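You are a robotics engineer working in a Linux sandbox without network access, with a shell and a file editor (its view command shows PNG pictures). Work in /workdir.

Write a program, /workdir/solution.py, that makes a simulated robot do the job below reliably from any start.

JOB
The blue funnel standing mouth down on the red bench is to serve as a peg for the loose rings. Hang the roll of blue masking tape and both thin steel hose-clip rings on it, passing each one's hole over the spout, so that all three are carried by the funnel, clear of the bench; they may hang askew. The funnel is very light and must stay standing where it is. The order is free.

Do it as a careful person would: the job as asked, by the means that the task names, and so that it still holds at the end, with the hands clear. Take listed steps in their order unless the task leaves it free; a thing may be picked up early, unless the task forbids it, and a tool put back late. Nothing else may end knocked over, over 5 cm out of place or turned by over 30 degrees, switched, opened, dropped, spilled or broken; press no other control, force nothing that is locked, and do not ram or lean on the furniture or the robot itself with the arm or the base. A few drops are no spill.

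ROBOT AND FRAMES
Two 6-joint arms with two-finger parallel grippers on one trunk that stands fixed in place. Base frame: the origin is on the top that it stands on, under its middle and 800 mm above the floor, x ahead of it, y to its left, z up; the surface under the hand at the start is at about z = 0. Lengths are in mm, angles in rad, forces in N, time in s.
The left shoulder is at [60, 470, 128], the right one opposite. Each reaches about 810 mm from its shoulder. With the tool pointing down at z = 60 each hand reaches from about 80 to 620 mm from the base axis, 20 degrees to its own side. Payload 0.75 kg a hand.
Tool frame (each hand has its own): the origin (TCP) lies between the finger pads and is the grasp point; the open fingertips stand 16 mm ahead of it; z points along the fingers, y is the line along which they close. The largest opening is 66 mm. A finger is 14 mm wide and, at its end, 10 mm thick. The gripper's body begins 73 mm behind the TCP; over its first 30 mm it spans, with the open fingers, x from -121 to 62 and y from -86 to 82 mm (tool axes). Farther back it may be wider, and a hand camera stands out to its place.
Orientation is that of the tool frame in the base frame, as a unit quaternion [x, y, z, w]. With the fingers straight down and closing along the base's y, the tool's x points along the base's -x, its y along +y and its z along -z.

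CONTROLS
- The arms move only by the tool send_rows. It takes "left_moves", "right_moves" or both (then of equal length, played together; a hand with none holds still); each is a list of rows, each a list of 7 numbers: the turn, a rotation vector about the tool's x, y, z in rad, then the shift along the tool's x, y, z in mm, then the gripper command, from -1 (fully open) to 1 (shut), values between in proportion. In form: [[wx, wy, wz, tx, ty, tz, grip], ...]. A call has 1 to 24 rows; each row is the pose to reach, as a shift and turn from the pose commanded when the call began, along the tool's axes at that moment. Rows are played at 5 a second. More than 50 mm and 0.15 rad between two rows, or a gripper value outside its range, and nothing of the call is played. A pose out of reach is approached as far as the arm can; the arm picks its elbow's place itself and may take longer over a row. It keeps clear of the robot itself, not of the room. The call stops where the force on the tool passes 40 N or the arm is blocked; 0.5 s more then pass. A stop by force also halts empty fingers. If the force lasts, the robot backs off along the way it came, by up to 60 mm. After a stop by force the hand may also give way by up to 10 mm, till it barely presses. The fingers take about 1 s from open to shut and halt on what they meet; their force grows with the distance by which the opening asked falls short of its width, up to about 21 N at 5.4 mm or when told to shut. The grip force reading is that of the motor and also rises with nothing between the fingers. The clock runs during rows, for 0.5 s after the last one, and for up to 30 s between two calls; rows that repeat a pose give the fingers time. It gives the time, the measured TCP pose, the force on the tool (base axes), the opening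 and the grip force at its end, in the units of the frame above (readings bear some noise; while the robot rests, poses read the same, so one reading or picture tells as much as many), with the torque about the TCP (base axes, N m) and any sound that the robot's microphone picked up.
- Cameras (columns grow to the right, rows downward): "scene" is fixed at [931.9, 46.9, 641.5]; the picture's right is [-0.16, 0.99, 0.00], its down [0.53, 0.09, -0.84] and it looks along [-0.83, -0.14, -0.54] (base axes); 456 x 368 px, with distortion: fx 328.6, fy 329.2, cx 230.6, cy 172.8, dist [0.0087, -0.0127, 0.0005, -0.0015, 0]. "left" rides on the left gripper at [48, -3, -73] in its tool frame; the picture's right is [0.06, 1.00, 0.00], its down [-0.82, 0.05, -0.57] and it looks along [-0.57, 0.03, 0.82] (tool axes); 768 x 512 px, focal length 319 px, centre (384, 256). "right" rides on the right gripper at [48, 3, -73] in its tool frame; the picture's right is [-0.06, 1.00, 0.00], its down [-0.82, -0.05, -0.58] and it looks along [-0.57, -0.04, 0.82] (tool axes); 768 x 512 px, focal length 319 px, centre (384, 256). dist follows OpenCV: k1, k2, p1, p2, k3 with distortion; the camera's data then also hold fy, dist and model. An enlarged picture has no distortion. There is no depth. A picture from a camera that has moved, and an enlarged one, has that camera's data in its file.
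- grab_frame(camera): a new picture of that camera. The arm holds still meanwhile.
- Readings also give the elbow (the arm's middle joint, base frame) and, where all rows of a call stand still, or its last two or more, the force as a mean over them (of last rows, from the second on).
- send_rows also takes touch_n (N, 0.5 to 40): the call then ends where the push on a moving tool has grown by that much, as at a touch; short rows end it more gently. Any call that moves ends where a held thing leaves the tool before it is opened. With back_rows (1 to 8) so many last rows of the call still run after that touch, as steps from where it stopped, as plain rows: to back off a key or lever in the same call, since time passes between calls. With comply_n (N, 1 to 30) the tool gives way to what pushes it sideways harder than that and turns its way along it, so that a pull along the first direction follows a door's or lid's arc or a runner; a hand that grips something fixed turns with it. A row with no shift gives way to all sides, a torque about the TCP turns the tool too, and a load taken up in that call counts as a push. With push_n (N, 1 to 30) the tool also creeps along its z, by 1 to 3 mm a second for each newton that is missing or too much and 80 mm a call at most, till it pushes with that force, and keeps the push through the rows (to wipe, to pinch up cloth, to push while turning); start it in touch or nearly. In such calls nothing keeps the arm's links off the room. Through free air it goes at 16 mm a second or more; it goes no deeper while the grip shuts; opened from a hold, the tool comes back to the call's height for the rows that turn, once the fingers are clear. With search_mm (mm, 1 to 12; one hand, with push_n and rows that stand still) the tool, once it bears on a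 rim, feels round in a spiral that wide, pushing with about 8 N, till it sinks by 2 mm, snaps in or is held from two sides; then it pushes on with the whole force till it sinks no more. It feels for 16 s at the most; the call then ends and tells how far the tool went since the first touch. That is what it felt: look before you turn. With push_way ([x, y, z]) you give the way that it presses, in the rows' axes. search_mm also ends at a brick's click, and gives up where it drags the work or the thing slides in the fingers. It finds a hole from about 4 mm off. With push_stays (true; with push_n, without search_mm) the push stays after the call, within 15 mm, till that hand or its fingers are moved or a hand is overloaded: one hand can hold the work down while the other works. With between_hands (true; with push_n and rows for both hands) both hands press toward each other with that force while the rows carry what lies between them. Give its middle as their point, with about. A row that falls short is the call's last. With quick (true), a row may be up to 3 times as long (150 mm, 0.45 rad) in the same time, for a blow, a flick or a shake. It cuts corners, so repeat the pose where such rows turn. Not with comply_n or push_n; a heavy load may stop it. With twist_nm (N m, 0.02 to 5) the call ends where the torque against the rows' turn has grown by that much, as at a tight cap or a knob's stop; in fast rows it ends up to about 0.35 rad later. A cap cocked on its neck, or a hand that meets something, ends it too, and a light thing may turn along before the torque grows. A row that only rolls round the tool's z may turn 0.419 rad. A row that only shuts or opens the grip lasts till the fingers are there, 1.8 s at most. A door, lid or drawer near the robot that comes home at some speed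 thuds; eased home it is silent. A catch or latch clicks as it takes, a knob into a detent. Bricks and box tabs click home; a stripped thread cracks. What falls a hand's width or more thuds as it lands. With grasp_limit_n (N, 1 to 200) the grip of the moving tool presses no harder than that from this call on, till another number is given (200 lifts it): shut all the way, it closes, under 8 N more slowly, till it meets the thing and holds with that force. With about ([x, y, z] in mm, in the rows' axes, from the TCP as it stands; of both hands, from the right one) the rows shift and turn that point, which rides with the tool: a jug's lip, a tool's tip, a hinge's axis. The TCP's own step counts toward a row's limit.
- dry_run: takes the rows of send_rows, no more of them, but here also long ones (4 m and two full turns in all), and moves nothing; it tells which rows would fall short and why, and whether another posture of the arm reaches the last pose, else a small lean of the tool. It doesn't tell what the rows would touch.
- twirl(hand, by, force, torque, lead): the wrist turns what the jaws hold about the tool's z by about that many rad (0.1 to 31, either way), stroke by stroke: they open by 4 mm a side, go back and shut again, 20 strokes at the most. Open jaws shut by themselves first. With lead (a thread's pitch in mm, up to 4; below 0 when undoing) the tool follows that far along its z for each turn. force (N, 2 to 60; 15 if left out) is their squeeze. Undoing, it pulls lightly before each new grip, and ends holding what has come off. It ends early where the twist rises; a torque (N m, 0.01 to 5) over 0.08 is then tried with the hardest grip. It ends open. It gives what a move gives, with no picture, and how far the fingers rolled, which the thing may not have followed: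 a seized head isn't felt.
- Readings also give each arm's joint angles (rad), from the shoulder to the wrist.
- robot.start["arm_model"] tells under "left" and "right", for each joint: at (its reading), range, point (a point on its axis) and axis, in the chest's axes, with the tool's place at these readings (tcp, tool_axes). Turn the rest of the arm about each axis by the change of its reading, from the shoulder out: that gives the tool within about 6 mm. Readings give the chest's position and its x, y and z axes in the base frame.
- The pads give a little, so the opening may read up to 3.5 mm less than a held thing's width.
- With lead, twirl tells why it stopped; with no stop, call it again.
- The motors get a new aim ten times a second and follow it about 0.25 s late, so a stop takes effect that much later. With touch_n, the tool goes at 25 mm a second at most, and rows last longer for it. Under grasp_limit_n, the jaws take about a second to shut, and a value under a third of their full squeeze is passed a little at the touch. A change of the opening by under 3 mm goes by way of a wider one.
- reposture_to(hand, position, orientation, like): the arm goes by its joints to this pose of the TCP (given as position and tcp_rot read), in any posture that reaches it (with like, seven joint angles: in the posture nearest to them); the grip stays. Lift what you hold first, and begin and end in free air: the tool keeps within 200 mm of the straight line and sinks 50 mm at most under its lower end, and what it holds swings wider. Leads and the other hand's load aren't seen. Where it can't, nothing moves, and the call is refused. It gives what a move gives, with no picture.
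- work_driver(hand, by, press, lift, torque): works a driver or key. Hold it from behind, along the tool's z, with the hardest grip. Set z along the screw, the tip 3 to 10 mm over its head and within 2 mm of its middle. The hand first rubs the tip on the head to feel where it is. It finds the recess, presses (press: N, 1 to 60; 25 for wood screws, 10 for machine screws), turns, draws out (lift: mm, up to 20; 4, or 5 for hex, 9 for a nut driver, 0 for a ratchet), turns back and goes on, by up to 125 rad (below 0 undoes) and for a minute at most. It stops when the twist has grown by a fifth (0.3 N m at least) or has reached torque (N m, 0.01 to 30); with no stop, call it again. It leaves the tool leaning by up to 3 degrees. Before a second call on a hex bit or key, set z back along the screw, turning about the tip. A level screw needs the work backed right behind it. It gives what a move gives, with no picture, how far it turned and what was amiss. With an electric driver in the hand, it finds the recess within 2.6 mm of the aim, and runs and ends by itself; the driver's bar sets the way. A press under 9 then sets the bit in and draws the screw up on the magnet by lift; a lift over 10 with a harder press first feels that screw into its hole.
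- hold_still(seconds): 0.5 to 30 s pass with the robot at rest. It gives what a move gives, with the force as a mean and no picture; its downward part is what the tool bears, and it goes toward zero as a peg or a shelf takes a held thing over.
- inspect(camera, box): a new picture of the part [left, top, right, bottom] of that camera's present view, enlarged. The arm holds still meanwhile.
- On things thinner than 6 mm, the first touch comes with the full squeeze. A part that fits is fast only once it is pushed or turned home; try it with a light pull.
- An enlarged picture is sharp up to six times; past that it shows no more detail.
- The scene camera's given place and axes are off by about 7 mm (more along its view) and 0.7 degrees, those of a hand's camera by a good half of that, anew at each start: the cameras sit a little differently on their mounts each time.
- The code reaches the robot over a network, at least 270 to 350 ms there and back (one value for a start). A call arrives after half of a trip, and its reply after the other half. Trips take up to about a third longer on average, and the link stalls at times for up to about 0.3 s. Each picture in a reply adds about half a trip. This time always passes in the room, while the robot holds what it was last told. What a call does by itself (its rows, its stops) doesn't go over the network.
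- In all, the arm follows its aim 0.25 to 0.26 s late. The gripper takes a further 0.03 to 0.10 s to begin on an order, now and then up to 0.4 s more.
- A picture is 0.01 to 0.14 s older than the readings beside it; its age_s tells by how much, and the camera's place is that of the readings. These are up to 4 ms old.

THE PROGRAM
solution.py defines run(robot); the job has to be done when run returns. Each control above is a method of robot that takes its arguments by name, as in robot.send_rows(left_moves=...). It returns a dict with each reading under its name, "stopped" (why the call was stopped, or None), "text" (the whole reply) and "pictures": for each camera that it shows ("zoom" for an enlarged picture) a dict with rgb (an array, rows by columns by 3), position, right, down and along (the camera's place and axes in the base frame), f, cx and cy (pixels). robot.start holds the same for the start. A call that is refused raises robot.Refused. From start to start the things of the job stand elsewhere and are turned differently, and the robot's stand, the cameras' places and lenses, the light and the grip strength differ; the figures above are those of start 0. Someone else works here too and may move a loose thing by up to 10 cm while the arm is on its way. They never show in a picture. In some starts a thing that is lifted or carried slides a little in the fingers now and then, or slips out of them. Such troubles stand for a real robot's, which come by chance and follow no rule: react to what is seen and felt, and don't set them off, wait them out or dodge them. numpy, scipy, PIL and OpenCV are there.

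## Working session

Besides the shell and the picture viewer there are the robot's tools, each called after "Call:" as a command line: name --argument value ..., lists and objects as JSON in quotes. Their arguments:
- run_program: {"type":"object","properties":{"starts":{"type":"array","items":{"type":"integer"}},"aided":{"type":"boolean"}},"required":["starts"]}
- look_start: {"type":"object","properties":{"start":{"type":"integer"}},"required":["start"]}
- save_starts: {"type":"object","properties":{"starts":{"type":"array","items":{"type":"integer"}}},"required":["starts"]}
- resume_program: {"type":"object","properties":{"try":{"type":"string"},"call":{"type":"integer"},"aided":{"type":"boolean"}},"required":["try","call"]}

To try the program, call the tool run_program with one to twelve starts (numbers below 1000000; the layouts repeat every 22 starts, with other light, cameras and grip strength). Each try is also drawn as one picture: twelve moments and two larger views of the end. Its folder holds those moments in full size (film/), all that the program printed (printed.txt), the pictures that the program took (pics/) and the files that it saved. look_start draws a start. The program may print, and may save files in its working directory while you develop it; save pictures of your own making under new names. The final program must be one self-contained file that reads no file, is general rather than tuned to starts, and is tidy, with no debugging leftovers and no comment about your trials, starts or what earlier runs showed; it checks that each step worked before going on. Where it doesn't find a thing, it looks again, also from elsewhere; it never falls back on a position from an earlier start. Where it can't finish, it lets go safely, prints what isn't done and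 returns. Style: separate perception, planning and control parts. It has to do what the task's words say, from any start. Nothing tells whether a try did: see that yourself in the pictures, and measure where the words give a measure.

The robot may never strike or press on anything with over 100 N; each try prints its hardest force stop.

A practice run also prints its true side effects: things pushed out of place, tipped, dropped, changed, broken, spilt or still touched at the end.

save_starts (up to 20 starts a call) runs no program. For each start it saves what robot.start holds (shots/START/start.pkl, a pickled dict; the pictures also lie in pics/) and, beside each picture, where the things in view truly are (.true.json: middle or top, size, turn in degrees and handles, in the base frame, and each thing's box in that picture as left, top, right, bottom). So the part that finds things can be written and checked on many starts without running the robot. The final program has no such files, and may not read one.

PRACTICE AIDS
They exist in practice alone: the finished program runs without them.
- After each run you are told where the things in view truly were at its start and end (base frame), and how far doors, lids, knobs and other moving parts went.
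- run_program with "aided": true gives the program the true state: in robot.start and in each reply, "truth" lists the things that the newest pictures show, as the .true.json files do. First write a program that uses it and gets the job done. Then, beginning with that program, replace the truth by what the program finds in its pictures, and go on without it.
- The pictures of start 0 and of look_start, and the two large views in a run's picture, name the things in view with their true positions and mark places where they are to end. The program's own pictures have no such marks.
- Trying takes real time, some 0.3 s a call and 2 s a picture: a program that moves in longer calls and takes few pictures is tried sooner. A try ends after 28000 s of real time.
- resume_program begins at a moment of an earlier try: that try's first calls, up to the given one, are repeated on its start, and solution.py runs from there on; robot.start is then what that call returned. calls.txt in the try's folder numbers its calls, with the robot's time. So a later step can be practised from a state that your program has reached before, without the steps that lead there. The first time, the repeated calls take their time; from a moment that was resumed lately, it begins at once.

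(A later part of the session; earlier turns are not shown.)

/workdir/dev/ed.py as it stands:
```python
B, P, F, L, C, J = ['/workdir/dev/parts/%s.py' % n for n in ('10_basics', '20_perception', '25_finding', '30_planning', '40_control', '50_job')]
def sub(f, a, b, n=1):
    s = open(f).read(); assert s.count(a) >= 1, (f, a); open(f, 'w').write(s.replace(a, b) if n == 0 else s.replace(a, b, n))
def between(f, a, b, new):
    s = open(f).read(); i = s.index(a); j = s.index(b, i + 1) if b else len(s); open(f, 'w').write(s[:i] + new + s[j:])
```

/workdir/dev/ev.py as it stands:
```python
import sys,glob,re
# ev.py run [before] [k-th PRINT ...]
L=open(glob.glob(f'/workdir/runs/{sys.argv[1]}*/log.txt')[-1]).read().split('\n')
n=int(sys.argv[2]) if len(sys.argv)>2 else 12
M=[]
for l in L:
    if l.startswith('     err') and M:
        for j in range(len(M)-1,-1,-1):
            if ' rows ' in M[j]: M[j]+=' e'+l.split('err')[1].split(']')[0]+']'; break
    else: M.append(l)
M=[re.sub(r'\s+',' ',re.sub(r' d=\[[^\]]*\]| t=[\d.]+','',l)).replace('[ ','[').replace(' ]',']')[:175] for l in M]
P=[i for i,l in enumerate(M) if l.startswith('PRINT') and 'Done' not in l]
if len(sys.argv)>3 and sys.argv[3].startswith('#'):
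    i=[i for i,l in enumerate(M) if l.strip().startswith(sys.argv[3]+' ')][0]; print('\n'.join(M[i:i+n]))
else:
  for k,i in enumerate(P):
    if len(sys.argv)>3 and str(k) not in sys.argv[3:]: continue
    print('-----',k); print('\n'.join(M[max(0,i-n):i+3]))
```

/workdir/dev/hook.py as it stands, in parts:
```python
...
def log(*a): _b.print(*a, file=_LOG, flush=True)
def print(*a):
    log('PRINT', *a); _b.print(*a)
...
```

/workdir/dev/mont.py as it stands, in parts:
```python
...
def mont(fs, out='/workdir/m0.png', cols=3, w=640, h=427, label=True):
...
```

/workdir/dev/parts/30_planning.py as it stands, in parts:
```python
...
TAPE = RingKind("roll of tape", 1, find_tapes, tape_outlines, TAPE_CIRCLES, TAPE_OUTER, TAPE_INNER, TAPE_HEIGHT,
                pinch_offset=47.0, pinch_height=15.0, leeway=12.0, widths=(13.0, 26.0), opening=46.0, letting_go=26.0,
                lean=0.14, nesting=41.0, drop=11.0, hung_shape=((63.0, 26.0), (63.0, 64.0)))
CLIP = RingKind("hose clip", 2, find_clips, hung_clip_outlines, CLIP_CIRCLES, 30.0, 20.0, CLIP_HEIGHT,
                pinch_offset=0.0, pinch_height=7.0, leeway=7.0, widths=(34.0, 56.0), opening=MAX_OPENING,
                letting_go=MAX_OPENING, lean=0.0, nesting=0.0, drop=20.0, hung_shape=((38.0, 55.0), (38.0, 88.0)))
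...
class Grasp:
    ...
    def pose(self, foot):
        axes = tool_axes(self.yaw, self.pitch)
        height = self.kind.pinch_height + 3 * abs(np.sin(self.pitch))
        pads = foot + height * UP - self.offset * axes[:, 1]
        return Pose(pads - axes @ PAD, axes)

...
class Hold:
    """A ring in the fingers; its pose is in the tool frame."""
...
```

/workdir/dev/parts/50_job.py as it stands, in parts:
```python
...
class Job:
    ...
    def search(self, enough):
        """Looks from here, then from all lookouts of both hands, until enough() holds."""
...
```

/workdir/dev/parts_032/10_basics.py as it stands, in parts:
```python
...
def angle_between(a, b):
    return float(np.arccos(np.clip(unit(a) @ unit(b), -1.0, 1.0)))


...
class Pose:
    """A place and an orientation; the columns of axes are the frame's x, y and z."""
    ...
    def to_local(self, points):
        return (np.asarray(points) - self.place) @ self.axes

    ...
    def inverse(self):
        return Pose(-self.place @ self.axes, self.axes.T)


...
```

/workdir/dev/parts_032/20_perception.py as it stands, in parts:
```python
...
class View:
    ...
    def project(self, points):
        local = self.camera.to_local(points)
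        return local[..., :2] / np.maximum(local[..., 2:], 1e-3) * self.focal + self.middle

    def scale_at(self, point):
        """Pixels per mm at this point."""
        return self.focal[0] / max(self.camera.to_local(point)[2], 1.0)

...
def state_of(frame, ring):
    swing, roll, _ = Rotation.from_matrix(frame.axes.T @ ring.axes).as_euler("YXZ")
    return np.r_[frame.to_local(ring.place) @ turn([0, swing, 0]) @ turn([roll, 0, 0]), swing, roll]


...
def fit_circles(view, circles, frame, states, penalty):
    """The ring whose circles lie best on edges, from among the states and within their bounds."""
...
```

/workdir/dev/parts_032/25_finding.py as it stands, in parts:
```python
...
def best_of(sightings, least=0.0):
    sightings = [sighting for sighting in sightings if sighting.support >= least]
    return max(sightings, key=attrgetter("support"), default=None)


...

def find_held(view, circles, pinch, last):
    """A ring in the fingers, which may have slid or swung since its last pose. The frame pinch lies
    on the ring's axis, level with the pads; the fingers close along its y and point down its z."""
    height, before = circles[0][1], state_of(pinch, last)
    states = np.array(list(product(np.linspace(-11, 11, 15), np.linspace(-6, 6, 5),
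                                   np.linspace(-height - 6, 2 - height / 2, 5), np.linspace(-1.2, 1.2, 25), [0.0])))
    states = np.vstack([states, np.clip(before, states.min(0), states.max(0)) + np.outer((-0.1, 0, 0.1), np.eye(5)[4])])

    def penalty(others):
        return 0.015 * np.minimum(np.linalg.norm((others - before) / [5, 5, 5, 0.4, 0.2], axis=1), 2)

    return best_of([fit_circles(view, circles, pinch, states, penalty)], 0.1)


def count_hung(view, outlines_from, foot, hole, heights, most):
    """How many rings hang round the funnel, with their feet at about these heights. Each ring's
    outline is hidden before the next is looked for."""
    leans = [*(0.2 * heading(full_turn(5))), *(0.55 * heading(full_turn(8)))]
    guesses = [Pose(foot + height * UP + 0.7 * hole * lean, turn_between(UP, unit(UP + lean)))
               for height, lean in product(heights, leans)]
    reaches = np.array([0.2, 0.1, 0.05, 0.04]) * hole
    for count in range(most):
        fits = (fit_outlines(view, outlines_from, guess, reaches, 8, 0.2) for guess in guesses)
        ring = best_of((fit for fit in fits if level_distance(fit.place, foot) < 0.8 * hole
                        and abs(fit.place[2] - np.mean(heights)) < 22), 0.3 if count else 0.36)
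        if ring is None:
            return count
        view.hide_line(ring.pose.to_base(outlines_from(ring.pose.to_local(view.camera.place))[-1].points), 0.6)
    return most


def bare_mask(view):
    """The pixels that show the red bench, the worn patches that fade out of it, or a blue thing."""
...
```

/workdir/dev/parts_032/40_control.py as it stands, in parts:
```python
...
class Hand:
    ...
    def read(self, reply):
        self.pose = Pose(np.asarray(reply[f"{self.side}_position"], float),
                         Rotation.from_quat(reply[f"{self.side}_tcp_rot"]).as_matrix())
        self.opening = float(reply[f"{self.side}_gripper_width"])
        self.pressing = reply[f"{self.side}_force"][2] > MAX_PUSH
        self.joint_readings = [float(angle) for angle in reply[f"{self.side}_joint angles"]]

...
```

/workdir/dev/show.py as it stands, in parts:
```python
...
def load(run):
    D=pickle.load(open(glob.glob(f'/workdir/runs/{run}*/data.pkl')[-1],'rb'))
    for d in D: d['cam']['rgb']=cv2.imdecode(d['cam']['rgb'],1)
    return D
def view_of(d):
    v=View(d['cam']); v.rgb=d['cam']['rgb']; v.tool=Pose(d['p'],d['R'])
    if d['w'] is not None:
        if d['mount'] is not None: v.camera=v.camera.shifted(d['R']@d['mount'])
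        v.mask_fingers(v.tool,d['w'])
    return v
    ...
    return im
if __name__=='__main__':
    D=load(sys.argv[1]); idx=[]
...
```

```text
truly, parts that move: parts scale tare button slides from 0 (shut) to 2 (open) mm: -0 at the start, -0 to -0 on the way, -0 at the end; vernier slider slides from 0 (shut) to 150 (open) mm: 30 at the start, 30 to 30 on the way, 30 at the end; C-clamp screw turns from 0 (shut) to 16920 (open) degrees: 0 at the start, 0 to 0 on the way, 0 at the end; old rusty brake caliper left sleeve slides from 0 (shut) to 58 (open) mm: 0 at the start, 0 to 0 on the way, 0 at the end; old rusty brake caliper bleed screw turns from 0 (shut) to 90 (open) degrees: 0 at the start, 0 to 0 on the way, 0 at the end; old dirty brake caliper right sleeve slides from 0 (shut) to 58 (open) mm: 0 at the start, 0 to 0 on the way, 0 at the end; old dirty brake caliper bleed screw turns from 0 (shut) to 90 (open) degrees: 0 at the start, 0 to 0 on the way, 0 at the end; old dirty brake caliper piston slides from 0 (shut) to 16 (open) mm: 8.4 at the start, 8.4 to 8.4 on the way, 8.4 at the end
Trying again: the hose clip is not where it was.
Done: roll of tape, 1 of 1 seen hanging on the funnel.
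Done: hose clip, 2 of 2 seen hanging on the funnel.

start 76: the program ran to its end; ended at 324 s after 169 calls; force stops 0; side effects: none; picture: runs/033_start76/film.png
truly, at the start (base frame, mm): masking tape middle [272.0, 426.0, 13.0], turned -164.0 degrees; funnel middle [235.0, 245.0, 63.0], turned 20.0 degrees; hose clip middle [20.0, 204.0, 6.0], turned 17.0 degrees; hose clip middle [154.0, 447.0, 6.0], turned -87.0 degrees; pink shop rag middle [404.0, -405.0, 14.0]; wire brush middle [305.0, -515.0, 20.0], turned -86.0 degrees; parts scale tare button middle [489.0, -555.0, 19.0], slid to -0.0 (shut 0.0, open 2.0); grease brush middle [410.0, -610.0, 5.0], turned -82.0 degrees; parts scale middle [575.0, -500.0, 9.0], turned -90.0 degrees; vernier gauge middle [207.0, -501.0, 3.0], turned -87.0 degrees; vernier slider middle [213.0, -455.0, 4.0], slid to 30.0 (shut 0.0, open 150.0); measuring jug middle [605.0, -325.0, 73.0], turned -20.0 degrees; C-clamp screw middle [278.0, -277.0, 13.0], turned to 0.0 degrees (shut 0.0, open 16920.0); tin of brake grease middle [515.0, -230.0, 15.0], turned -80.0 degrees; black worn brake pad middle [195.0, -280.0, 5.0], turned -97.0 degrees; old dirty brake caliper right sleeve middle [285.0, 579.0, 35.0], slid to 0.0 (shut 0.0, open 58.0)
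truly, at the end (base frame, mm): masking tape middle [227.0, 245.0, 45.0], turned 80.0 degrees; funnel middle [239.0, 246.0, 63.0], turned 21.0 degrees; hose clip middle [222.0, 233.0, 74.0], turned -35.0 degrees; hose clip middle [229.0, 233.0, 65.0], turned 3.0 degrees; pink shop rag middle [404.0, -405.0, 14.0]; wire brush middle [305.0, -515.0, 20.0], turned -86.0 degrees; parts scale tare button middle [489.0, -555.0, 19.0], slid to -0.0 (shut 0.0, open 2.0); grease brush middle [410.0, -610.0, 5.0], turned -82.0 degrees; parts scale middle [575.0, -500.0, 9.0], turned -90.0 degrees; vernier gauge middle [207.0, -501.0, 3.0], turned -87.0 degrees; vernier slider middle [213.0, -455.0, 4.0], slid to 30.0 (shut 0.0, open 150.0); measuring jug middle [605.0, -325.0, 73.0], turned -20.0 degrees; C-clamp screw middle [278.0, -277.0, 13.0], turned to 0.0 degrees (shut 0.0, open 16920.0); tin of brake grease middle [515.0, -230.0, 15.0], turned -80.0 degrees; black charger clamp middle [497.0, 446.0, 12.0], turned 56.0 degrees; old dirty brake caliper bleed screw middle [333.0, 602.0, 39.0], turned to 0.0 degrees (shut 0.0, open 90.0)
truly, parts that move: parts scale tare button slides from 0 (shut) to 2 (open) mm: -0 at the start, -0 to -0 on the way, -0 at the end; vernier slider slides from 0 (shut) to 150 (open) mm: 30 at the start, 30 to 30 on the way, 30 at the end; C-clamp screw turns from 0 (shut) to 16920 (open) degrees: 0 at the start, 0 to 0 on the way, 0 at the end; old dirty brake caliper right sleeve slides from 0 (shut) to 58 (open) mm: 0 at the start, 0 to 0 on the way, 0 at the end; old dirty brake caliper bleed screw turns from 0 (shut) to 90 (open) degrees: 0 at the start, 0 to 0 on the way, 0 at the end; old dirty brake caliper piston slides from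 0 (shut) to 16 (open) mm: 8.4 at the start, 8.4 to 8.4 on the way, 8.4 at the end; old rusty brake caliper bleed screw turns from 0 (shut) to 90 (open) degrees: 0 at the start, 0 to 0 on the way, 0 at the end; old rusty brake caliper left sleeve slides from 0 (shut) to 58 (open) mm: 0 at the start, 0 to 0 on the way, 0 at the end
Trying again: the hose clip is not where it was.
Trying again: the hose clip is held only by its edge.
While letting go: stopped in row 5 (left hand): the held thing left the tool.
Done: roll of tape, 1 of 1 seen hanging on the funnel.
Done: hose clip, 2 of 2 seen hanging on the funnel.

start 77: the program ran to its end; ended at 1827 s after 749 calls; force stops 0; side effects: none; picture: runs/033_start77/film.png
truly, at the start (base frame, mm): masking tape middle [270.0, 450.0, 13.0], turned -90.0 degrees; funnel middle [211.0, 253.0, 63.0], turned 97.0 degrees; hose clip middle [9.0, 233.0, 6.0], turned 29.0 degrees; hose clip middle [167.0, 431.0, 6.0], turned -43.0 degrees; pink shop rag middle [404.0, -405.0, 14.0]; parts scale tare button middle [489.0, -555.0, 19.0], slid to -0.0 (shut 0.0, open 2.0); grease brush middle [410.0, -610.0, 5.0], turned -82.0 degrees; parts scale middle [575.0, -500.0, 9.0], turned -90.0 degrees; measuring jug middle [605.0, -325.0, 73.0], turned -20.0 degrees; old dirty brake caliper right sleeve middle [285.0, 579.0, 35.0], slid to 0.0 (shut 0.0, open 58.0); old dirty brake caliper bleed screw middle [333.0, 602.0, 39.0], turned to 0.0 degrees (shut 0.0, open 90.0); tin of brake grease middle [515.0, -230.0, 15.0], turned -80.0 degrees; old dirty brake caliper piston middle [263.0, 629.0, 37.0], slid to 8.4 (shut 0.0, open 16.0); black charger clamp middle [497.0, 446.0, 12.0], turned 56.0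 degrees; black worn brake pad middle [195.0, -280.0, 5.0], turned -97.0 degrees; clean new outer brake pad middle [442.0, 607.0, 41.0], turned -110.0 degrees
truly, at the end (base frame, mm): masking tape middle [233.0, 233.0, 45.0], turned 158.0 degrees; funnel middle [233.0, 240.0, 63.0], turned 98.0 degrees; hose clip middle [245.0, 230.0, 65.0], turned 79.0 degrees; hose clip middle [209.0, 273.0, 60.0], turned -77.0 degrees; pink shop rag middle [404.0, -405.0, 14.0]; parts scale tare button middle [489.0, -555.0, 19.0], slid to -0.0 (shut 0.0, open 2.0); grease brush middle [410.0, -610.0, 5.0], turned -82.0 degrees; parts scale middle [575.0, -500.0, 9.0], turned -90.0 degrees; measuring jug middle [605.0, -325.0, 73.0], turned -20.0 degrees; tin of brake grease middle [515.0, -230.0, 15.0], turned -80.0 degrees; old dirty brake caliper right sleeve middle [285.0, 579.0, 35.0], slid to 0.0 (shut 0.0, open 58.0); black charger clamp middle [497.0, 446.0, 12.0], turned 56.0 degrees; old dirty brake caliper bleed screw middle [333.0, 602.0, 39.0], turned to 0.0 degrees (shut 0.0, open 90.0); black worn brake pad middle [195.0, -280.0, 5.0], turned -97.0 degrees; red clamp lead middle [489.0, 384.0, -9.0]; old dirty brake caliper piston middle [263.0, 629.0, 37.0], slid to 8.4 (shut 0.0, open 16.0)
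truly, parts that move: parts scale tare button slides from 0 (shut) to 2 (open) mm: -0 at the start, -0 to -0 on the way, -0 at the end; old dirty brake caliper right sleeve slides from 0 (shut) to 58 (open) mm: 0 at the start, 0 to 0 on the way, 0 at the end; old dirty brake caliper bleed screw turns from 0 (shut) to 90 (open) degrees: 0 at the start, 0 to 0 on the way, 0 at the end; old dirty brake caliper piston slides from 0 (shut) to 16 (open) mm: 8.4 at the start, 8.4 to 8.4 on the way, 8.4 at the end; old rusty brake caliper left sleeve slides from 0 (shut) to 58 (open) mm: 0 at the start, 0 to 0 on the way, -0 at the end; old rusty brake caliper piston slides from 0 (shut) to 16 (open) mm: 8.4 at the start, 8.4 to 8.4 on the way, 8.4 at the end; old rusty brake caliper bleed screw turns from 0 (shut) to 90 (open) degrees: 0 at the start, 0 to 0 on the way, 0 at the end; old rusty brake caliper right sleeve slides from 0 (shut) to 58 (open) mm: 0 at the start, 0 to 0 on the way, 0 at the end
Trying again: the hose clip is held only by its edge.
Trying again: the funnel is not seen standing.
Trying again: the hose clip is not seen on the funnel.
Trying again: the hose clip is not where it was.
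Trying again: the hose clip is not where it was.
Trying again: the hose clip is not where it was.
Trying again: the hose clip is not where it was.
Trying again: the hose clip is not where it was.
Trying again: the hose clip is not where it was.
Trying again: the hose clip is not where it was.
Trying again: something is in the left hand's way.
Trying again: the hose clip is not where it was.
Trying again: the hose clip is not where it was.
Trying again: the left hand cannot get where it should.
Trying again: the hose clip is not where it was.
Trying again: the hose clip is not where it was.
Trying again: the hose clip is not where it was.
Trying again: the hose clip is not where it was.
Trying again: the hose clip is not where it was.
Trying again: the hose clip is not where it was.
Done: roll of tape, 1 of 1 seen hanging on the funnel.
Not done: hose clip, 1 of 2 seen hanging on the funnel.
```

```bash
cd /workdir; python3 dev/ev.py 033_start71 14 0 1 | cut -c1-170; grep -n "truth hose" runs/033_start71/log.txt | tail -5
```

```text
----- 0
 fit clip s=0.87 at [104. -118.2 0.3] tilt [2.8 -5.5] | in tool [0.9 -1.9 18.4] [8.4 0.3]
 can_close off 0.5 -1.8 -0.1
 #112 rows r n=3 p=[101.3 -120.9 18.] w=41.1 F=[-0. 1. 7.] 
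 truth hose clip [118. -128. 6.] t0 [208. 95. 66.] t22
 #113 rows r n=7 p=[96.9 -125.8 47.8] w=41.1 F=[0. -1. -11.] e [-1. -2.7 -5.]
 truth hose clip [114. -134. 36.] t1 [208. 95. 66.] t22
 #114 look 43 zoom
 fit held s=0.36 at [97.9 -126.1 29.1] tilt [4.4 -5.2] | in tool [-0.4 0.2 18.4] [10. 0.8]
< pick cpu 18.1
> carry_to_spout
 #115 dry right hand would fall short: row 5, 6, 7 (row 5: the arm is stretched; short by 38.0 mm and 4.573 rad; another posture of the arm 
 #117 rows r n=24 p=[94.7 -124.4 176.3] w=30.2 F=[-0. 3. 6.] stopped in row 8 (right hand): the held thing left the tool; the commanded pose is now the measured one
 TEXT []
 truth hose clip [130. -92. 19.] t91 [208. 95. 66.] t22
PRINT Trying again: stopped in row 8 (right hand): the held thing left the tool.
> let_go
 #118 rows r n=3 p=[94.7 -124.5 175.4] w=65.9 F=[-0. -2. 1.] 
----- 1
 #133 look 49 
 fit spout at [210.5 86. 115.2] | in tool [-4.8 -76. 87.3]
 #134 look 50 zoom
 #135 rows l n=24 p=[194. 164.6 199.5] w=65.6 F=[5. -12. 5.] 
 #136 rows l n=15 p=[181.8 150.8 197.9] w=65.6 F=[1. -4. 6.] e [1.2 1.9 -2.1]
 #137 look 51 
 fit spout at [203.6 122. 116.] | in tool [-33.1 36.4 75.1]
 #138 look 52 zoom
< look_with_funnel cpu 2.0
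> choose_grasp hose clip 
< choose_grasp yaw -1.67 pitch 0.55 off -5 room 16 cpu 0.6
 #140 rows l n=23 p=[216.4 268.9 113.2] w=65.6 F=[2. 1. 7.] e [1.2 1.8 0.2]
 #141 look 53 
 #142 look 54 zoom
PRINT Trying again: the hose clip is not where it was.
> let_go
 #143 rows l n=9 p=[219.6 300.1 160.3] w=65.6 F=[0. -3. -9.] e [0.5 0.9 -1.3]
199:      truth hose clip [ 119. -126.    6.] t0 [210.  90.  80.] t5
203:      truth hose clip [ 119. -126.    6.] t0 [208.  95.  66.] t22
280:      truth hose clip [ 118. -128.    6.] t0 [208.  95.  66.] t22
282:      truth hose clip [ 114. -134.   36.] t1 [208.  95.  66.] t22
291:      truth hose clip [130. -92.  19.] t91 [208.  95.  66.] t22
```

```bash
cd /workdir; python3 dev/ev.py 033_start77 62 1 | cut -c1-170; python3 dev/ev.py 033_start77 50 2 | cut -c1-170
```

```text
----- 1
 fit clip s=0.92 at [18.3 246.8 2.6] tilt [-0.3 -0.5] | in tool [-0.3 -1.7 18.2] [7.8 -0.3]
 can_close off 2.0 -1.8 -0.2
 #89 rows l n=3 p=[20.8 248.3 19.8] w=39.5 F=[1. 4. 6.] 
 truth hose clip [11. 234. 6.] t0 [55. 299. 6.] t0
 #90 rows l n=7 p=[26.4 246. 51.4] w=39.5 F=[-1. -2. -10.] e [2.1 1. -3.1]
 truth hose clip [16. 232. 37.] t0 [55. 299. 6.] t0
 #91 look 32 zoom
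 fit held s=0.31 at [25.9 246.2 32.5] tilt [-2.3 -0.2] | in tool [-1.2 0.1 18.3] [9.4 -0.6]
< pick cpu 6.4
> carry_to_spout
 truth hose clip [18. 232. 39.] t1 [55. 299. 6.] t0
 #93 rows l n=24 p=[215.5 245. 201.3] w=39.5 F=[-6. 5. -3.] 
 truth hose clip [216. 236. 189.] t5 [55. 299. 6.] t0
 #94 rows l n=2 p=[213.7 246.8 192.3] w=39.5 F=[2. -1. 5.] e [-1.2 1.5 -0.9]
 truth hose clip [214. 238. 179.] t4 [55. 299. 6.] t0
 #95 look 33 
 fit held s=0.33 at [212. 245.6 174.2] tilt [2.1 0.7] | in tool [-0.9 0.1 18.] [8.6 -0.6]
 fit spout at [223.3 253.8 108.9] | in tool [-26.8 1.1 79.5]
< carry_to_spout cpu 2.6
> close_in 
 #96 rows l n=5 p=[220.4 253.7 183.] w=39.2 F=[0. -1. 6.] e [-1.5 0.9 -0.4]
 truth hose clip [221. 246. 170.] t5 [55. 299. 6.] t0
 #97 rows l n=5 p=[221.5 254.2 156.7] w=39.2 F=[-1. 0. 4.] e [-0.4 1.4 -1.7]
 truth hose clip [222. 246. 143.] t5 [55. 299. 6.] t0
 #98 look 34 zoom
 fit held s=0.35 at [205.2 245.8 134.5] tilt [11.4 6.4] | in tool [13.4 1.9 24.5] [-1.4 -0.6]
 fit spout at [221.8 249. 121.8] | in tool [-4.5 -4.4 33.8]
 #99 rows l n=9 p=[238.2 258.2 182.7] w=39.2 F=[-0. -1. 6.] e [1. 1.7 4.9]
 truth hose clip [239. 251. 169.] t5 [55. 299. 6.] t0
 #100 rows l n=7 p=[238.2 258.2 149.3] w=39.2 F=[1. 0. 5.] e [1. 1.7 -3.5]
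 truth hose clip [239. 251. 136.] t4 [55. 299. 6.] t0
 #101 rows l n=2 p=[237.5 255. 153.1] w=39.2 F=[-8. 7. -5.] e [0.3 -1.5 0.3]
 truth hose clip [238. 248. 140.] t5 [55. 299. 6.] t0
< close_in cpu 1.4
 #102 rows l n=5 p=[237.3 254.9 135.2] w=39.1 F=[4. -1. 16.] e [0.1 -1.6 5.]
 truth funnel [219. 250. 61.] t0
 truth masking tape [216. 241. 45.] t6
 truth hose clip [238. 248. 122.] t17 [55. 299. 6.] t0
 #103 look 35 zoom
 fit held s=0.26 at [216.5 247.7 115.8] tilt [20.3 15.7] | in tool [17. 5.6 22.8] [-14.7 1.4]
 #104 rows l n=10 p=[239.1 250.3 105.6] w=39.2 F=[-10. 8. 34.] e [-2. -4.1 13.5]
 truth funnel [224. 250. 60.] t1
 truth masking tape [221. 241. 44.] t4
 truth hose clip [236. 242. 101.] t74 [55. 299. 6.] t0
> let_go
 #105 rows l n=3 p=[240.2 256.8 87.9] w=65.9 F=[1. -1. 5.] 
 truth funnel [223. 250. 63.] t0
 truth hose clip [234. 244. 107.] t74 [55. 299. 6.] t0
 #106 rows l n=12 p=[254.7 263.8 166.7] w=65.9 F=[1. -2. -7.] e [0.4 -0.8 -1.7]
 #107 rows l n=4 p=[255.1 264.8 200.9] w=65.9 F=[1. -2. -8.] e [0.4 1. 0.9]
< let_go cpu 0.0
> inspect_funnel hose clip
 #108 rows l n=22 p=[233.5 233.5 215.1] w=65.9 F=[-8. 10. -6.] e [0.1 0.6 1.8]
 #109 look 36 zoom
 #110 look 37 
 #111 rows l n=21 p=[203.3 235.7 211.4] w=65.9 F=[4. -12. 4.] e [-0.5 0.7 -1.9]
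 #112 look 38 zoom
 #113 look 39 
 #114 rows l n=23 p=[224.4 258.8 203.3] w=65.9 F=[3. -6. -0.] 
 #115 rows l n=16 p=[244.9 261.9 216.8] w=65.9 F=[8. -5. 2.] e [4.5 0.2 3.5]
 #116 look 40 zoom
 #117 look 41 
PRINT Trying again: the funnel is not seen standing.
> let_go
 #118 rows l n=2 p=[244.8 262. 217.] w=65.9 F=[6. -4. 0.] e [0.2 0.4 0.7]
----- 2
 truth hose clip [234. 244. 107.] t74 [255. 256. 146.] t6
 #146 look 51 zoom
 fit held s=0.32 at [262.3 264.4 140.4] tilt [-1.4 -0.1] | in tool [2.2 -0. 17.1] [1.4 -0.]
 #147 rows l n=10 p=[255.2 293. 182.] w=40.7 F=[2. -4. 6.] e [-2.2 0.6 0.2]
 truth hose clip [234. 244. 107.] t74 [246. 285. 170.] t6
 #148 rows l n=5 p=[258.5 293.1 158.4] w=40.7 F=[-1. -1. 6.] e [1.1 0.7 1.6]
 truth hose clip [234. 244. 107.] t74 [250. 285. 147.] t7
 #149 look 52 zoom
 fit held s=0.30 at [256.4 292.9 140.9] tilt [-1.8 0.3] | in tool [2.2 0. 17.1] [1.4 -0.]
 #150 rows l n=10 p=[222. 273.1 181.2] w=40.7 F=[2. -1. 6.] e [-3.4 0.7 -0.6]
 truth hose clip [234. 244. 107.] t74 [212. 263. 169.] t6
 #151 rows l n=5 p=[225.3 274. 155.] w=40.7 F=[-1. -1. 6.] e [-0.1 1.6 -1.8]
 truth hose clip [234. 244. 107.] t74 [215. 265. 144.] t6
 #152 look 53 zoom
 fit held s=0.33 at [223.4 273.7 138.1] tilt [-0.9 -0.4] | in tool [2.3 -0. 16.9] [0.9 0.]
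 fit spout at [211.9 275.7 130.5] | in tool [13.5 3.2 24.5]
 #153 rows l n=8 p=[212.1 275.4 177.7] w=40.7 F=[5. -5. 5.] e [-2.1 -0.5 -3.4]
 truth hose clip [234. 244. 107.] t74 [202. 266. 166.] t6
 #154 rows l n=6 p=[214.9 277.9 156.9] w=40.7 F=[-1. 0. 5.] e [0.7 2. 0.8]
 truth hose clip [234. 244. 107.] t74 [205. 268. 145.] t6
< close_in cpu 7.9
 #155 rows l n=5 p=[214.9 276.3 139.2] w=40.7 F=[-0. 3. 15.] e [0.7 0.4 4.9]
 truth hose clip [236. 241. 105.] t75 [205. 267. 128.] t7
 #156 look 54 zoom
 fit held s=0.33 at [213.2 275.4 122.2] tilt [-2.1 0.2] | in tool [2.2 -0. 16.8] [1.4 0.]
 #157 rows l n=9 p=[214. 276.5 99.] w=40.7 F=[-2. 4. 17.] e [-0.2 0.6 0.8]
 truth funnel [227. 247. 61.] t0
 truth masking tape [228. 234. 45.] t4
 truth hose clip [234. 140. 17.] t28 [203. 267. 87.] t6
> let_go
 #158 rows l n=3 p=[214.3 276.4 98.4] w=65.4 F=[-2. 5. 15.] 
 truth funnel [228. 235. 61.] t0
 truth masking tape [228. 226. 44.] t1
 truth hose clip [234. 140. 17.] t28 [205. 262. 62.] t2
 #159 rows l n=10 p=[212.7 275.8 169.7] w=65.3 F=[2. -2. -8.] e [-1.1 -1.1 -0.3]
 truth funnel [228. 235. 63.] t0
 #160 rows l n=4 p=[212.8 275.1 201.5] w=65.3 F=[3. -1. -8.] e [0.1 -0.7 1.5]
< let_go cpu 0.0
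> inspect_funnel hose clip
 #161 rows l n=17 p=[242. 255.4 214.7] w=65.3 F=[-8. 8. -5.] e [0.1 0.9 1.4]
 #162 look 55 zoom
 fit spout at [230.6 233.8 118.1] | in tool [-46. -21.5 84.9]
 #163 rows l n=21 p=[212.6 256. 211.6] w=65.3 F=[4. -12. 3.] e [0.3 1.5 -1.7]
 #164 look 56 zoom
 fit spout at [235.8 238.9 115.1] | in tool [-36.9 29.6 88.2]
 #165 rows l n=24 p=[231.1 280.8 204.4] w=65.3 F=[7. -5. 2.] 
 #166 rows l n=15 p=[248.7 283.9 216.4] w=65.3 F=[8. -5. 2.] e [1.8 0.2 3.1]
 #167 look 57 zoom
 fit spout at [225.6 230.3 120.6] | in tool [4.5 -33.9 106.3]
< inspect_funnel False cpu 3.6
PRINT Trying again: the hose clip is not seen on the funnel.
> let_go
 #168 rows l n=2 p=[248.6 284. 216.5] w=65.3 F=[8. -5. 2.] e [-0.1 0.1 0.7]
```

```bash
cd /workdir; python3 dev/show.py 033_start77 33,34,35,36,53,55 3
```

```text
(no output)
```

View /workdir/m0.png

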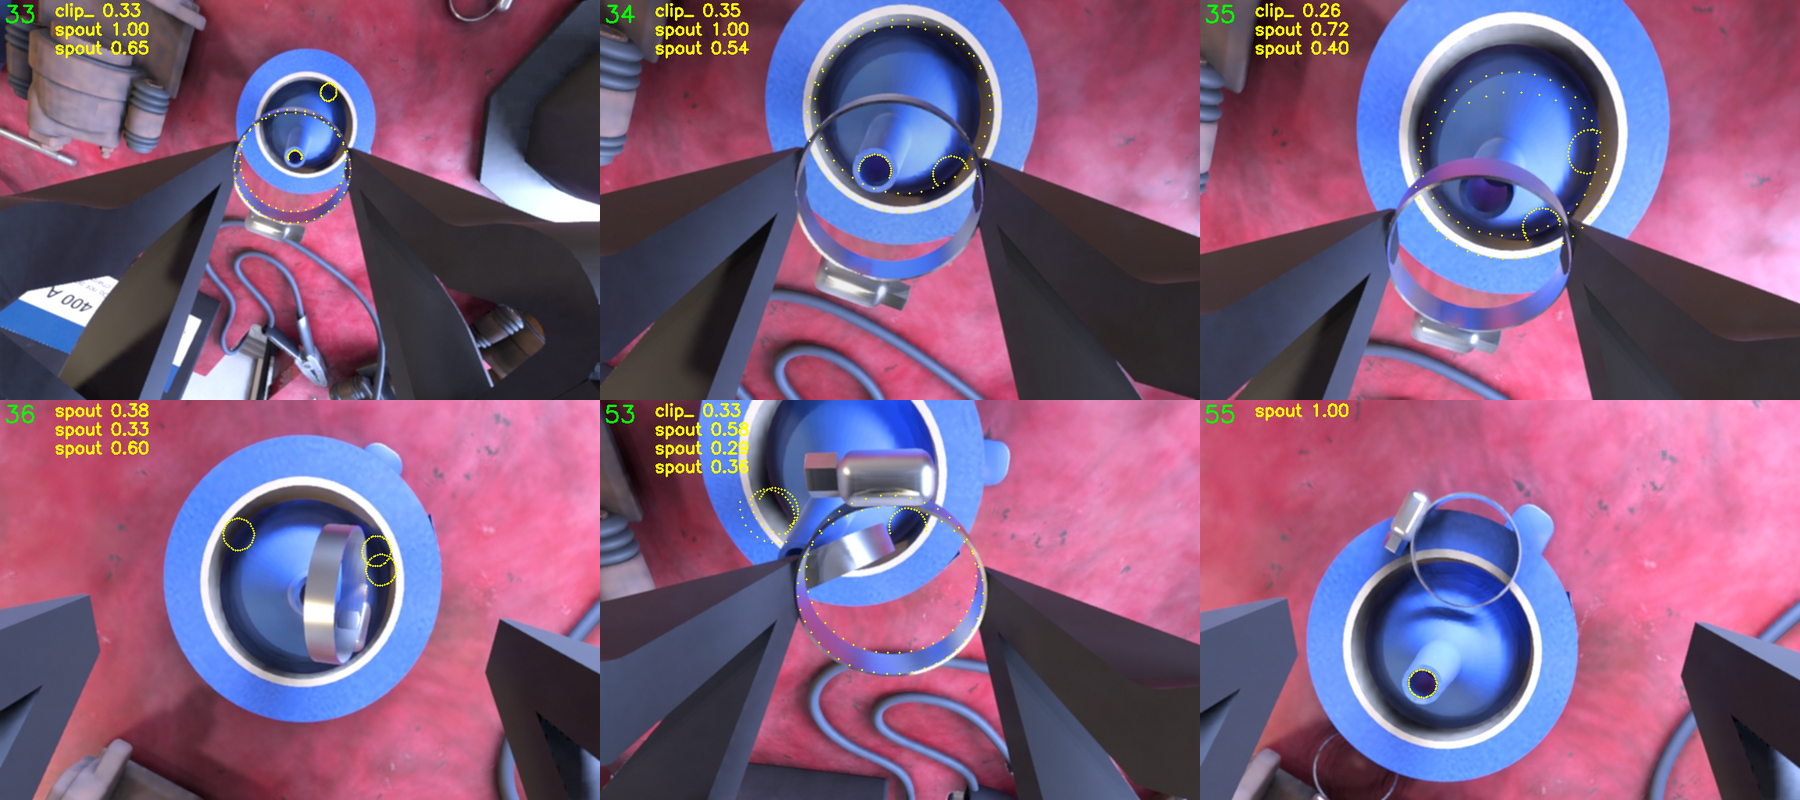

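```bash
cd /workdir; cat > dev/t35.py <<'E'
import glob,re,numpy as np
np.set_printoptions(precision=1,suppress=True,linewidth=200)
print('DROPS')
for f in sorted(glob.glob('/workdir/runs/0[123]*/log.txt')):
    L=open(f).read().split('\n')
    for i,l in enumerate(L):
        if 'held thing left' in l and ' rows ' in l:
            p=re.search(r'p=\[(.*?)\]',l)[1].split(); nxt=[x.strip()[6:] for x in L[i+1:i+9] if 'truth hose' in x or 'truth mask' in x]
            w=re.search(r'w=([\d.]+)',l)[1]
            print(f.split('/')[3],[int(float(x)) for x in p],re.sub(r'\s+',' ',nxt[-1] if nxt else '').replace('.',''))
E
python3 dev/t35.py
cat > dev/t36.py <<'E'
import glob,re,numpy as np
np.set_printoptions(precision=1,suppress=True,linewidth=200)
F1=[];F2=[];J=[]
for f in sorted(glob.glob('/workdir/runs/0[23]*/log.txt')):
    run=f.split('/')[3]
    if run<'024': continue
    L=open(f).read().split('\n'); last=None; st=None; kind=None
    for i,l in enumerate(L):
        if l.startswith('> pick'): last=None; kind='tape' if 'tape' in l else 'clip'
        m=re.match(r'\s+#\d+ look (\d+)',l)
        if m: idx=int(m[1])
        m=re.match(r'\s+fit held s=([\d.]+).*in tool \[(.*?)\] \[(.*?)\]',l)
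        if m:
            v=np.array((m[2]+' '+m[3]).split(),float)
            if last is not None and np.linalg.norm(v[:3]-last[:3])>2.5: J.append((run,idx,kind,m[1],v-last))
            last=v
            if st==1: st=2
        if l.startswith('< close_in'): st=1
        if l.startswith('> let_go') or l.startswith('PRINT'): st=None
        m=re.search(r'rows .* F=\[(.*?)\]',l)
        if m and st: (F1 if st==1 else F2).append((float(m[1].split()[2]),run,kind))
for F in (F1,F2): print(len(F),np.percentile([x[0] for x in F],[0,5,50,95]),sorted(F)[-9:])
for j in J: print(*j)
E
python3 dev/t36.py
```

```text
DROPS
016_start0 [137, -96, 190] hose clip [ 88 -115 5] t175 [225 105 65] t21
016_start10 [188, 444, 88] hose clip [236 244 65] t19 [210 453 6] t0
016_start10 [254, 407, 200] hose clip [236 244 65] t19 [237 322 6] t0
020_start2 [186, -54, 199] hose clip [118 50 6] t172 [221 60 65] t22
024_start11 [47, 238, 200] hose clip [ 62 211 5] t175 [206 234 66] t20
024_start11 [80, 218, 188] hose clip [129 234 6] t0 [206 234 66] t20
027_start11 [209, 433, 47] hose clip [ 9 233 6] t0 [184 435 6] t0
030_start63 [293, 276, 168] masking tape [265 257 13] t0
030_start63 [115, -127, 52] 
030_start64 [116, 273, 63] 
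031_start53 [308, 415, 60] 
031_start53 [203, 361, 93] masking tape [171 315 46] t8
031_start53 [0, 265, 191] hose clip [165 314 65] t23 [ 23 208 5] t175
031_start57 [74, 139, 54] hose clip [ 72 147 6] t0 [ 30 281 6] t0
031_start57 [48, 152, 192] hose clip [ 82 203 6] t0 [206 106 66] t23
031_start61 [328, 226, 52] hose clip [ 31 137 6] t0 [319 220 6] t0
031_start61 [29, 152, 201] hose clip [-43 150 6] t0 [319 220 6] t0
033_start68 [297, 273, 58] 
033_start71 [94, -124, 176] hose clip [130 -92 19] t91 [208 95 66] t22
033_start76 [205, 442, 91] hose clip [-46 197 6] t0 [199 452 6] t0
202 [-12.   -7.9   5.    7. ] [(7.0, '032_start49', 'clip'), (7.0, '033_start67', 'clip'), (7.0, '033_start67', 'tape'), (7.0, '033_start69', 'clip'), (7.0, '033_start70', 'clip'), (7.0, '033_start71', 'clip'), (8.0, '024_start3', 'clip'), (15.0, '033_start77', 'clip'), (16.0, '033_start77', 'clip')]
123 [-8.   4.   6.  10.9] [(10.0, '029_start43', 'tape'), (10.0, '030_start48', 'tape'), (11.0, '029_start32', 'tape'), (12.0, '031_start61', 'tape'), (16.0, '024_start21', 'tape'), (17.0, '033_start67', 'tape'), (17.0, '033_start77', 'clip'), (20.0, '033_start77', 'tape'), (34.0, '033_start77', 'clip')]
024_start11 25 clip 0.36 [-2.5  0.8  7.   2.4  2.9]
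024_start11 26 clip 0.37 [ 1.2 -0.4 -5.8 -0.9 -2.9]
029_start25 32 tape 0.27 [ 2.  -0.2  1.6 -5.7  0.3]
030_start48 32 clip 0.37 [3.4 0.  0.1 0.  2. ]
030_start56 32 clip 0.39 [0.3 0.  3.1 4.5 0. ]
030_start63 22 tape 0.30 [-1.6 -0.3 12.9  3.2  0.9]
030_start63 70 clip 0.40 [-3.6 -0.2  4.1  6.7  0.6]
030_start64 30 tape 0.27 [-0.4  0.   5.3  0.   0. ]
030_start64 60 clip 0.28 [13.2 -0.7  6.4  0.  -4.5]
031_start45 53 clip 0.32 [-0.7  0.3  2.7  4.6 -2.8]
031_start50 29 clip 0.31 [11.5 -3.1 11.7  6.4 -2.6]
031_start53 39 tape 0.23 [-0.4  0.3  6.3 -0.3 -0.9]
031_start53 41 tape 0.24 [ 0.7  0.4  5.2 -1.4 -0.3]
032_start58 41 clip 0.34 [-3.3 -3.8  2.  -0.8 -0.8]
033_start67 52 clip 0.31 [-1.5  0.5  3.3 -2.7  5.2]
033_start67 53 clip 0.32 [ 1.3 -0.5 -2.5  0.8 -5.2]
033_start68 30 tape 0.25 [-1.  -0.2  4.6  0.   0. ]
033_start70 53 clip 0.30 [ 8.2 -5.3  6.3  6.1 -4.2]
033_start72 18 tape 0.24 [-0.4 -0.2  5.4 -0.6  0. ]
033_start72 27 clip 0.33 [2.6 0.  0.1 0.3 0. ]
033_start75 35 clip 0.37 [ 5.7 -0.1  0.1  2.3 -0.6]
033_start75 37 clip 0.35 [ 0.4 -0.2  2.8  8.3  0.9]
033_start77 34 clip 0.35 [ 14.3   1.8   6.5 -10.    0. ]
033_start77 35 clip 0.26 [  3.6   3.7  -1.7 -13.3   2. ]
033_start77 347 clip 0.33 [ 3.5 -1.2  3.9  7.6 -4.3]
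```

```bash
cd /workdir/dev; cat > t37.py <<'E'
from show import *
import re
from multiprocessing import Pool
def collect(least='024'):
    out=[]
    for f in sorted(glob.glob('/workdir/runs/0[23]*/data.pkl')):
        run=f.split('/')[3]
        if run<least: continue
        seqs=[];kind=None
        for l in open(f.replace('data.pkl','log.txt')):
            if l.startswith('> pick'): seqs.append(('tape' if 'tape' in l else 'clip',[]))
            m=re.match(r'\s+#\d+ look (\d+)',l)
            if m: idx=int(m[1])
            if l.startswith('     fit held'): seqs[-1][1].append(idx)
        D=pickle.load(open(f,'rb'))
        for kind,idx in seqs:
            if len(idx)>1: out.append(dict(run=run,kind=kind,idx=idx,D=[D[i] for i in idx]))
    return out
def vw(d):
    d=dict(d); d['cam']=dict(d['cam']); d['cam']['rgb']=cv2.imdecode(d['cam']['rgb'],1); return view_of(d)
def fitted(d):
    n,p,R,s=[x for x in d['fits'] if x[0].endswith('_circ')][-1]; return Pose(d['p'],d['R']).inverse()@Pose(p,R),s
def one(o):
    kind=TAPE if o['kind']=='tape' else CLIP; res=[]
    ring,s0=fitted(o['D'][0]); hold=Hold(kind,ring)
    for i,d in zip(o['idx'][1:],o['D'][1:]):
        v=vw(d); pinch=v.tool@hold.pinch; before=state_of(pinch,v.tool@hold.ring)
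        box=np.array([1.5,1.0,1.5,0.08,0.06]); states=np.vstack([before,before-box,before+box])
        loc=fit_circles(v,kind.circles,pinch,states,lambda s:0)
        g,sg=fitted(d); jump=np.linalg.norm(g.place-hold.ring.place)
        res.append((o['run'],i,o['kind'],round(s0,2),round(loc.support,2),round(sg,2),round(jump,1)))
        if sg-loc.support>0.12 or jump<2.5: hold=Hold(kind,g); s0=sg
    return res
if __name__=='__main__':
    O=collect(); pickle.dump(O,open('heldseq.pkl','wb')); R=[r for rs in Pool(2).map(one,O) for r in rs]
    print(len(R))
    for r in R:
        if r[-1]>2.5: print(*r)
    for k in ('tape','clip'): print(k,np.percentile([r[4] for r in R if r[-1]<=2.5 and r[2]==k],[0,1,5,50,95]),np.percentile([r[4]/r[3] for r in R if r[-1]<=2.5 and r[2]==k],[0,1,5,50,95]))
E
time python3 t37.py
```

```text
396
024_start11 25 clip 0.37 0.34 0.36 7.5
029_start25 33 tape 0.28 0.26 0.28 2.6
029_start25 34 tape 0.28 0.26 0.27 2.8
030_start48 32 clip 0.35 0.29 0.37 3.4
030_start48 33 clip 0.35 0.28 0.37 3.5
030_start48 34 clip 0.35 0.24 0.33 3.4
030_start56 32 clip 0.38 0.37 0.39 3.1
030_start56 33 clip 0.38 0.36 0.39 2.8
030_start56 34 clip 0.38 0.35 0.38 2.8
030_start56 35 clip 0.38 0.34 0.37 2.8
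030_start63 22 tape 0.24 0.08 0.3 12.9
030_start63 70 clip 0.41 0.31 0.4 5.4
030_start63 71 clip 0.41 0.32 0.39 5.4
030_start63 72 clip 0.41 0.29 0.39 5.0
030_start63 73 clip 0.41 0.3 0.4 5.2
030_start64 30 tape 0.26 0.14 0.27 5.4
030_start64 60 clip 0.29 0.3 0.28 14.7
031_start45 53 clip 0.32 0.3 0.32 2.8
031_start50 29 clip 0.32 0.32 0.31 16.7
031_start53 39 tape 0.21 0.1 0.23 6.3
031_start53 41 tape 0.22 0.14 0.24 5.3
032_start58 41 clip 0.39 0.16 0.34 5.5
033_start67 52 clip 0.35 0.3 0.31 3.7
033_start68 30 tape 0.22 0.13 0.25 4.6
033_start68 31 tape 0.22 0.12 0.24 4.6
033_start70 53 clip 0.33 0.32 0.3 11.6
033_start72 18 tape 0.21 0.12 0.24 5.4
033_start72 27 clip 0.34 0.28 0.33 2.6
033_start72 28 clip 0.34 0.29 0.33 2.6
033_start72 29 clip 0.34 0.27 0.33 2.6
033_start75 35 clip 0.38 0.17 0.37 5.6
033_start75 37 clip 0.38 0.32 0.35 2.8
033_start77 34 clip 0.33 0.35 0.35 15.9
033_start77 35 clip 0.33 0.21 0.26 19.4
033_start77 347 clip 0.35 0.31 0.33 5.4
tape [0.2  0.2  0.2  0.23 0.28] [0.89 0.9  0.92 1.   1.05]
clip [0.26 0.26 0.28 0.32 0.37] [0.74 0.81 0.89 1.   1.08]
real	4m25.508s
user	5m3.387s
sys	0m14.613s
```

```bash
cd /workdir/dev; cat > /tmp/e.py <<'E'
from ed import *
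between(F,'def find_held(','def count_hung(','''def find_held(view, circles, pinch, last):
    """A ring in the fingers, which may have slid or swung since its last pose. The frame pinch lies
    on the ring's axis, level with the pads; the fingers close along its y and point down its z.
    Round things below it can look alike, so a pose far from the last must fit clearly better."""
    height, before = circles[0][1], state_of(pinch, last)
    anywhere = np.array(list(product(np.linspace(-11, 11, 15), np.linspace(-6, 6, 5),
                                     np.linspace(-height - 6, 2 - height / 2, 5), np.linspace(-1.2, 1.2, 25), [0.0])))
    nearby = before + np.array(list(product(*(np.linspace(-1, 1, n) for n in (5, 3, 5, 3, 3))))) * [6, 3, 6, 0.2, 0.06]

    def penalty(states):
        return 0.015 * np.minimum(np.linalg.norm((states - before) / [5, 5, 5, 0.4, 0.2], axis=1), 2)

    near, far = (fit_circles(view, circles, pinch, states, penalty) for states in (nearby, anywhere))
    return best_of([near, replace(far, support=far.support - 0.06)], 0.1)


''')
E
PYTHONPATH=. python3 /tmp/e.py; cat > t38.py <<'E'
from t37 import *
def one(o):
    kind=TAPE if o['kind']=='tape' else CLIP; res=[]
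    ring,s0=fitted(o['D'][0]); hold=Hold(kind,ring)
    for i,d in zip(o['idx'],o['D']):
        v=vw(d); s=find_held(v,kind.circles,v.tool@hold.pinch,v.tool@hold.ring); new=v.tool.inverse()@s.pose
        g,sg=fitted(d)
        res.append((o['run'],i,o['kind'],round(s.support,2),round(sg,2),'jump',(new.place-hold.ring.place).round(1),'vs old',round(np.linalg.norm(new.place-g.place),1),round(np.degrees(angle_between(new.axes[:,2],g.axes[:,2])))))
        hold=Hold(kind,new)
    return res
if __name__=='__main__':
    O=pickle.load(open('heldseq.pkl','rb')); R=[r for rs in Pool(2).map(one,O) for r in rs]
    for r in R:
        if np.linalg.norm(r[6])>3 or r[8]>2.5 or r[9]>6: print(*r)
E
(OMP_NUM_THREADS=1 timeout 3000 python3 t38.py > /tmp/t38.out 2>&1 &) ; cd ..; grep -n "look\|^>" runs/033_start71/log.txt | awk -F: '$1>290' | tr -s ' ' | cut -d: -f2 | tr '\n' ';' | cut -c1-1500; python3 dev/show.py 033_start71 44-46 3 nofits
```

```text
> let_go; #121 look 44 ;> survey ; #126 look 45 ; #127 look 46 zoom;> pick hose clip ;> look_with_funnel hose clip ; #130 look 47 ; #131 look 48 zoom; #133 look 49 ; #134 look 50 zoom; #137 look 51 ; #138 look 52 zoom;< look_with_funnel cpu 2.0;> choose_grasp hose clip ; #141 look 53 ; #142 look 54 zoom;> let_go; #145 look 55 ;> survey ; #147 look 56 ; #149 look 57 ; #151 look 58 ; #153 look 59 ; #155 look 60 ; #156 look 61 zoom; #158 look 62 ; #160 look 63 ; #162 look 64 ; #163 look 65 zoom; #165 look 66 ; #166 look 67 zoom; #168 look 68 ; #170 look 69 ; #172 look 70 ;> survey ; #175 look 71 ; #176 look 72 zoom; #177 look 73 zoom; #179 look 74 ; #181 look 75 ; #182 look 76 zoom; #184 look 77 ; #186 look 78 ; #188 look 79 ; #189 look 80 zoom; #191 look 81 ; #192 look 82 zoom; #194 look 83 ; #195 look 84 zoom; #196 look 85 zoom; #197 look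 86 zoom; #198 look 87 zoom; #200 look 88 ; #202 look 89 ; #204 look 90 ; #206 look 91 ;> inspect_funnel hose clip; #208 look 92 zoom; #212 look 93 zoom; #214 look 94 zoom; #217 look 95 zoom;
```

View /workdir/m0.png

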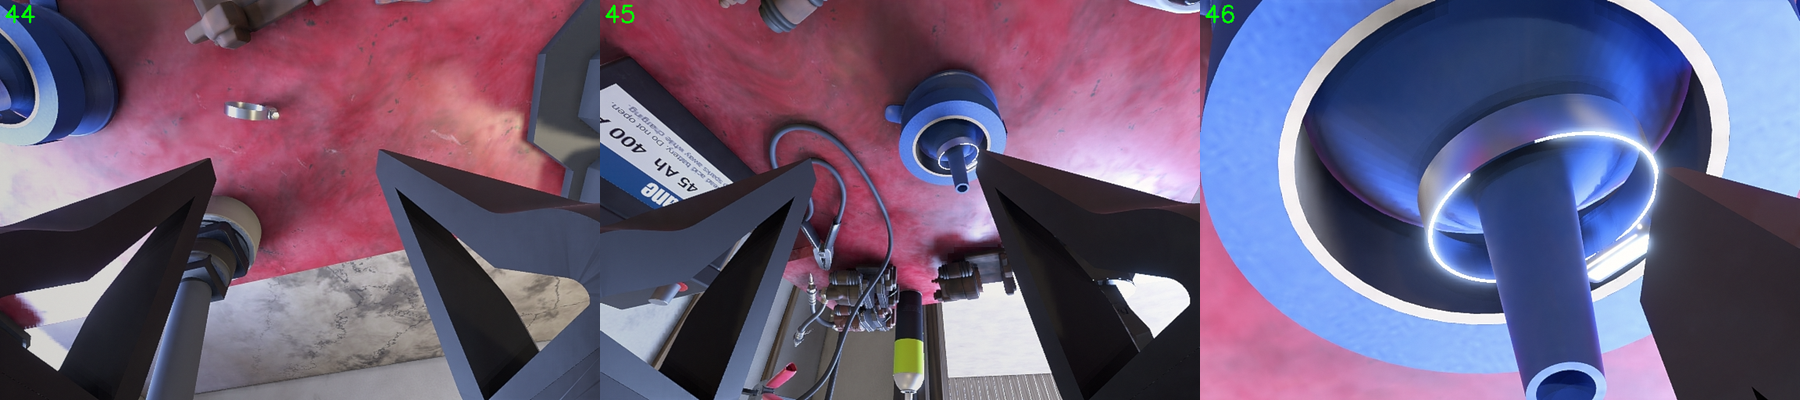

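```bash
cd /workdir/dev; cat > t39.py <<'E'
from show import *
D=load('033_start71'); C=np.array([130,-92,19.]); ims=[]
for i in range(44,92):
    d=D[i]; v=view_of(d)
    if v.focal[0]>330: continue
    px=v.project(C)
    if v.camera.to_local(C)[2]>50 and (px>30).all() and (px<v.size-30).all() and v.channels['free'][int(px[1]),int(px[0])]>0.5:
        x,y=px.astype(int); pad=cv2.copyMakeBorder(v.rgb,60,60,60,60,0); m=cv2.copyMakeBorder((bare_mask(v)*255).astype(np.uint8),60,60,60,60,0)
        a=cv2.resize(pad[y:y+120,x:x+120],(240,240)); b=cv2.cvtColor(cv2.resize(m[y:y+120,x:x+120],(240,240)),cv2.COLOR_GRAY2RGB)
        cv2.putText(a,'%d %.1f'%(i,v.scale_at(C)),(3,20),0,0.6,(0,255,0),2); ims.append(np.vstack([a,b]))
mont(ims,cols=7,w=240,h=480)
E
python3 t39.py; sleep 240; cat /tmp/t38.out
```

```text
(no output)
```

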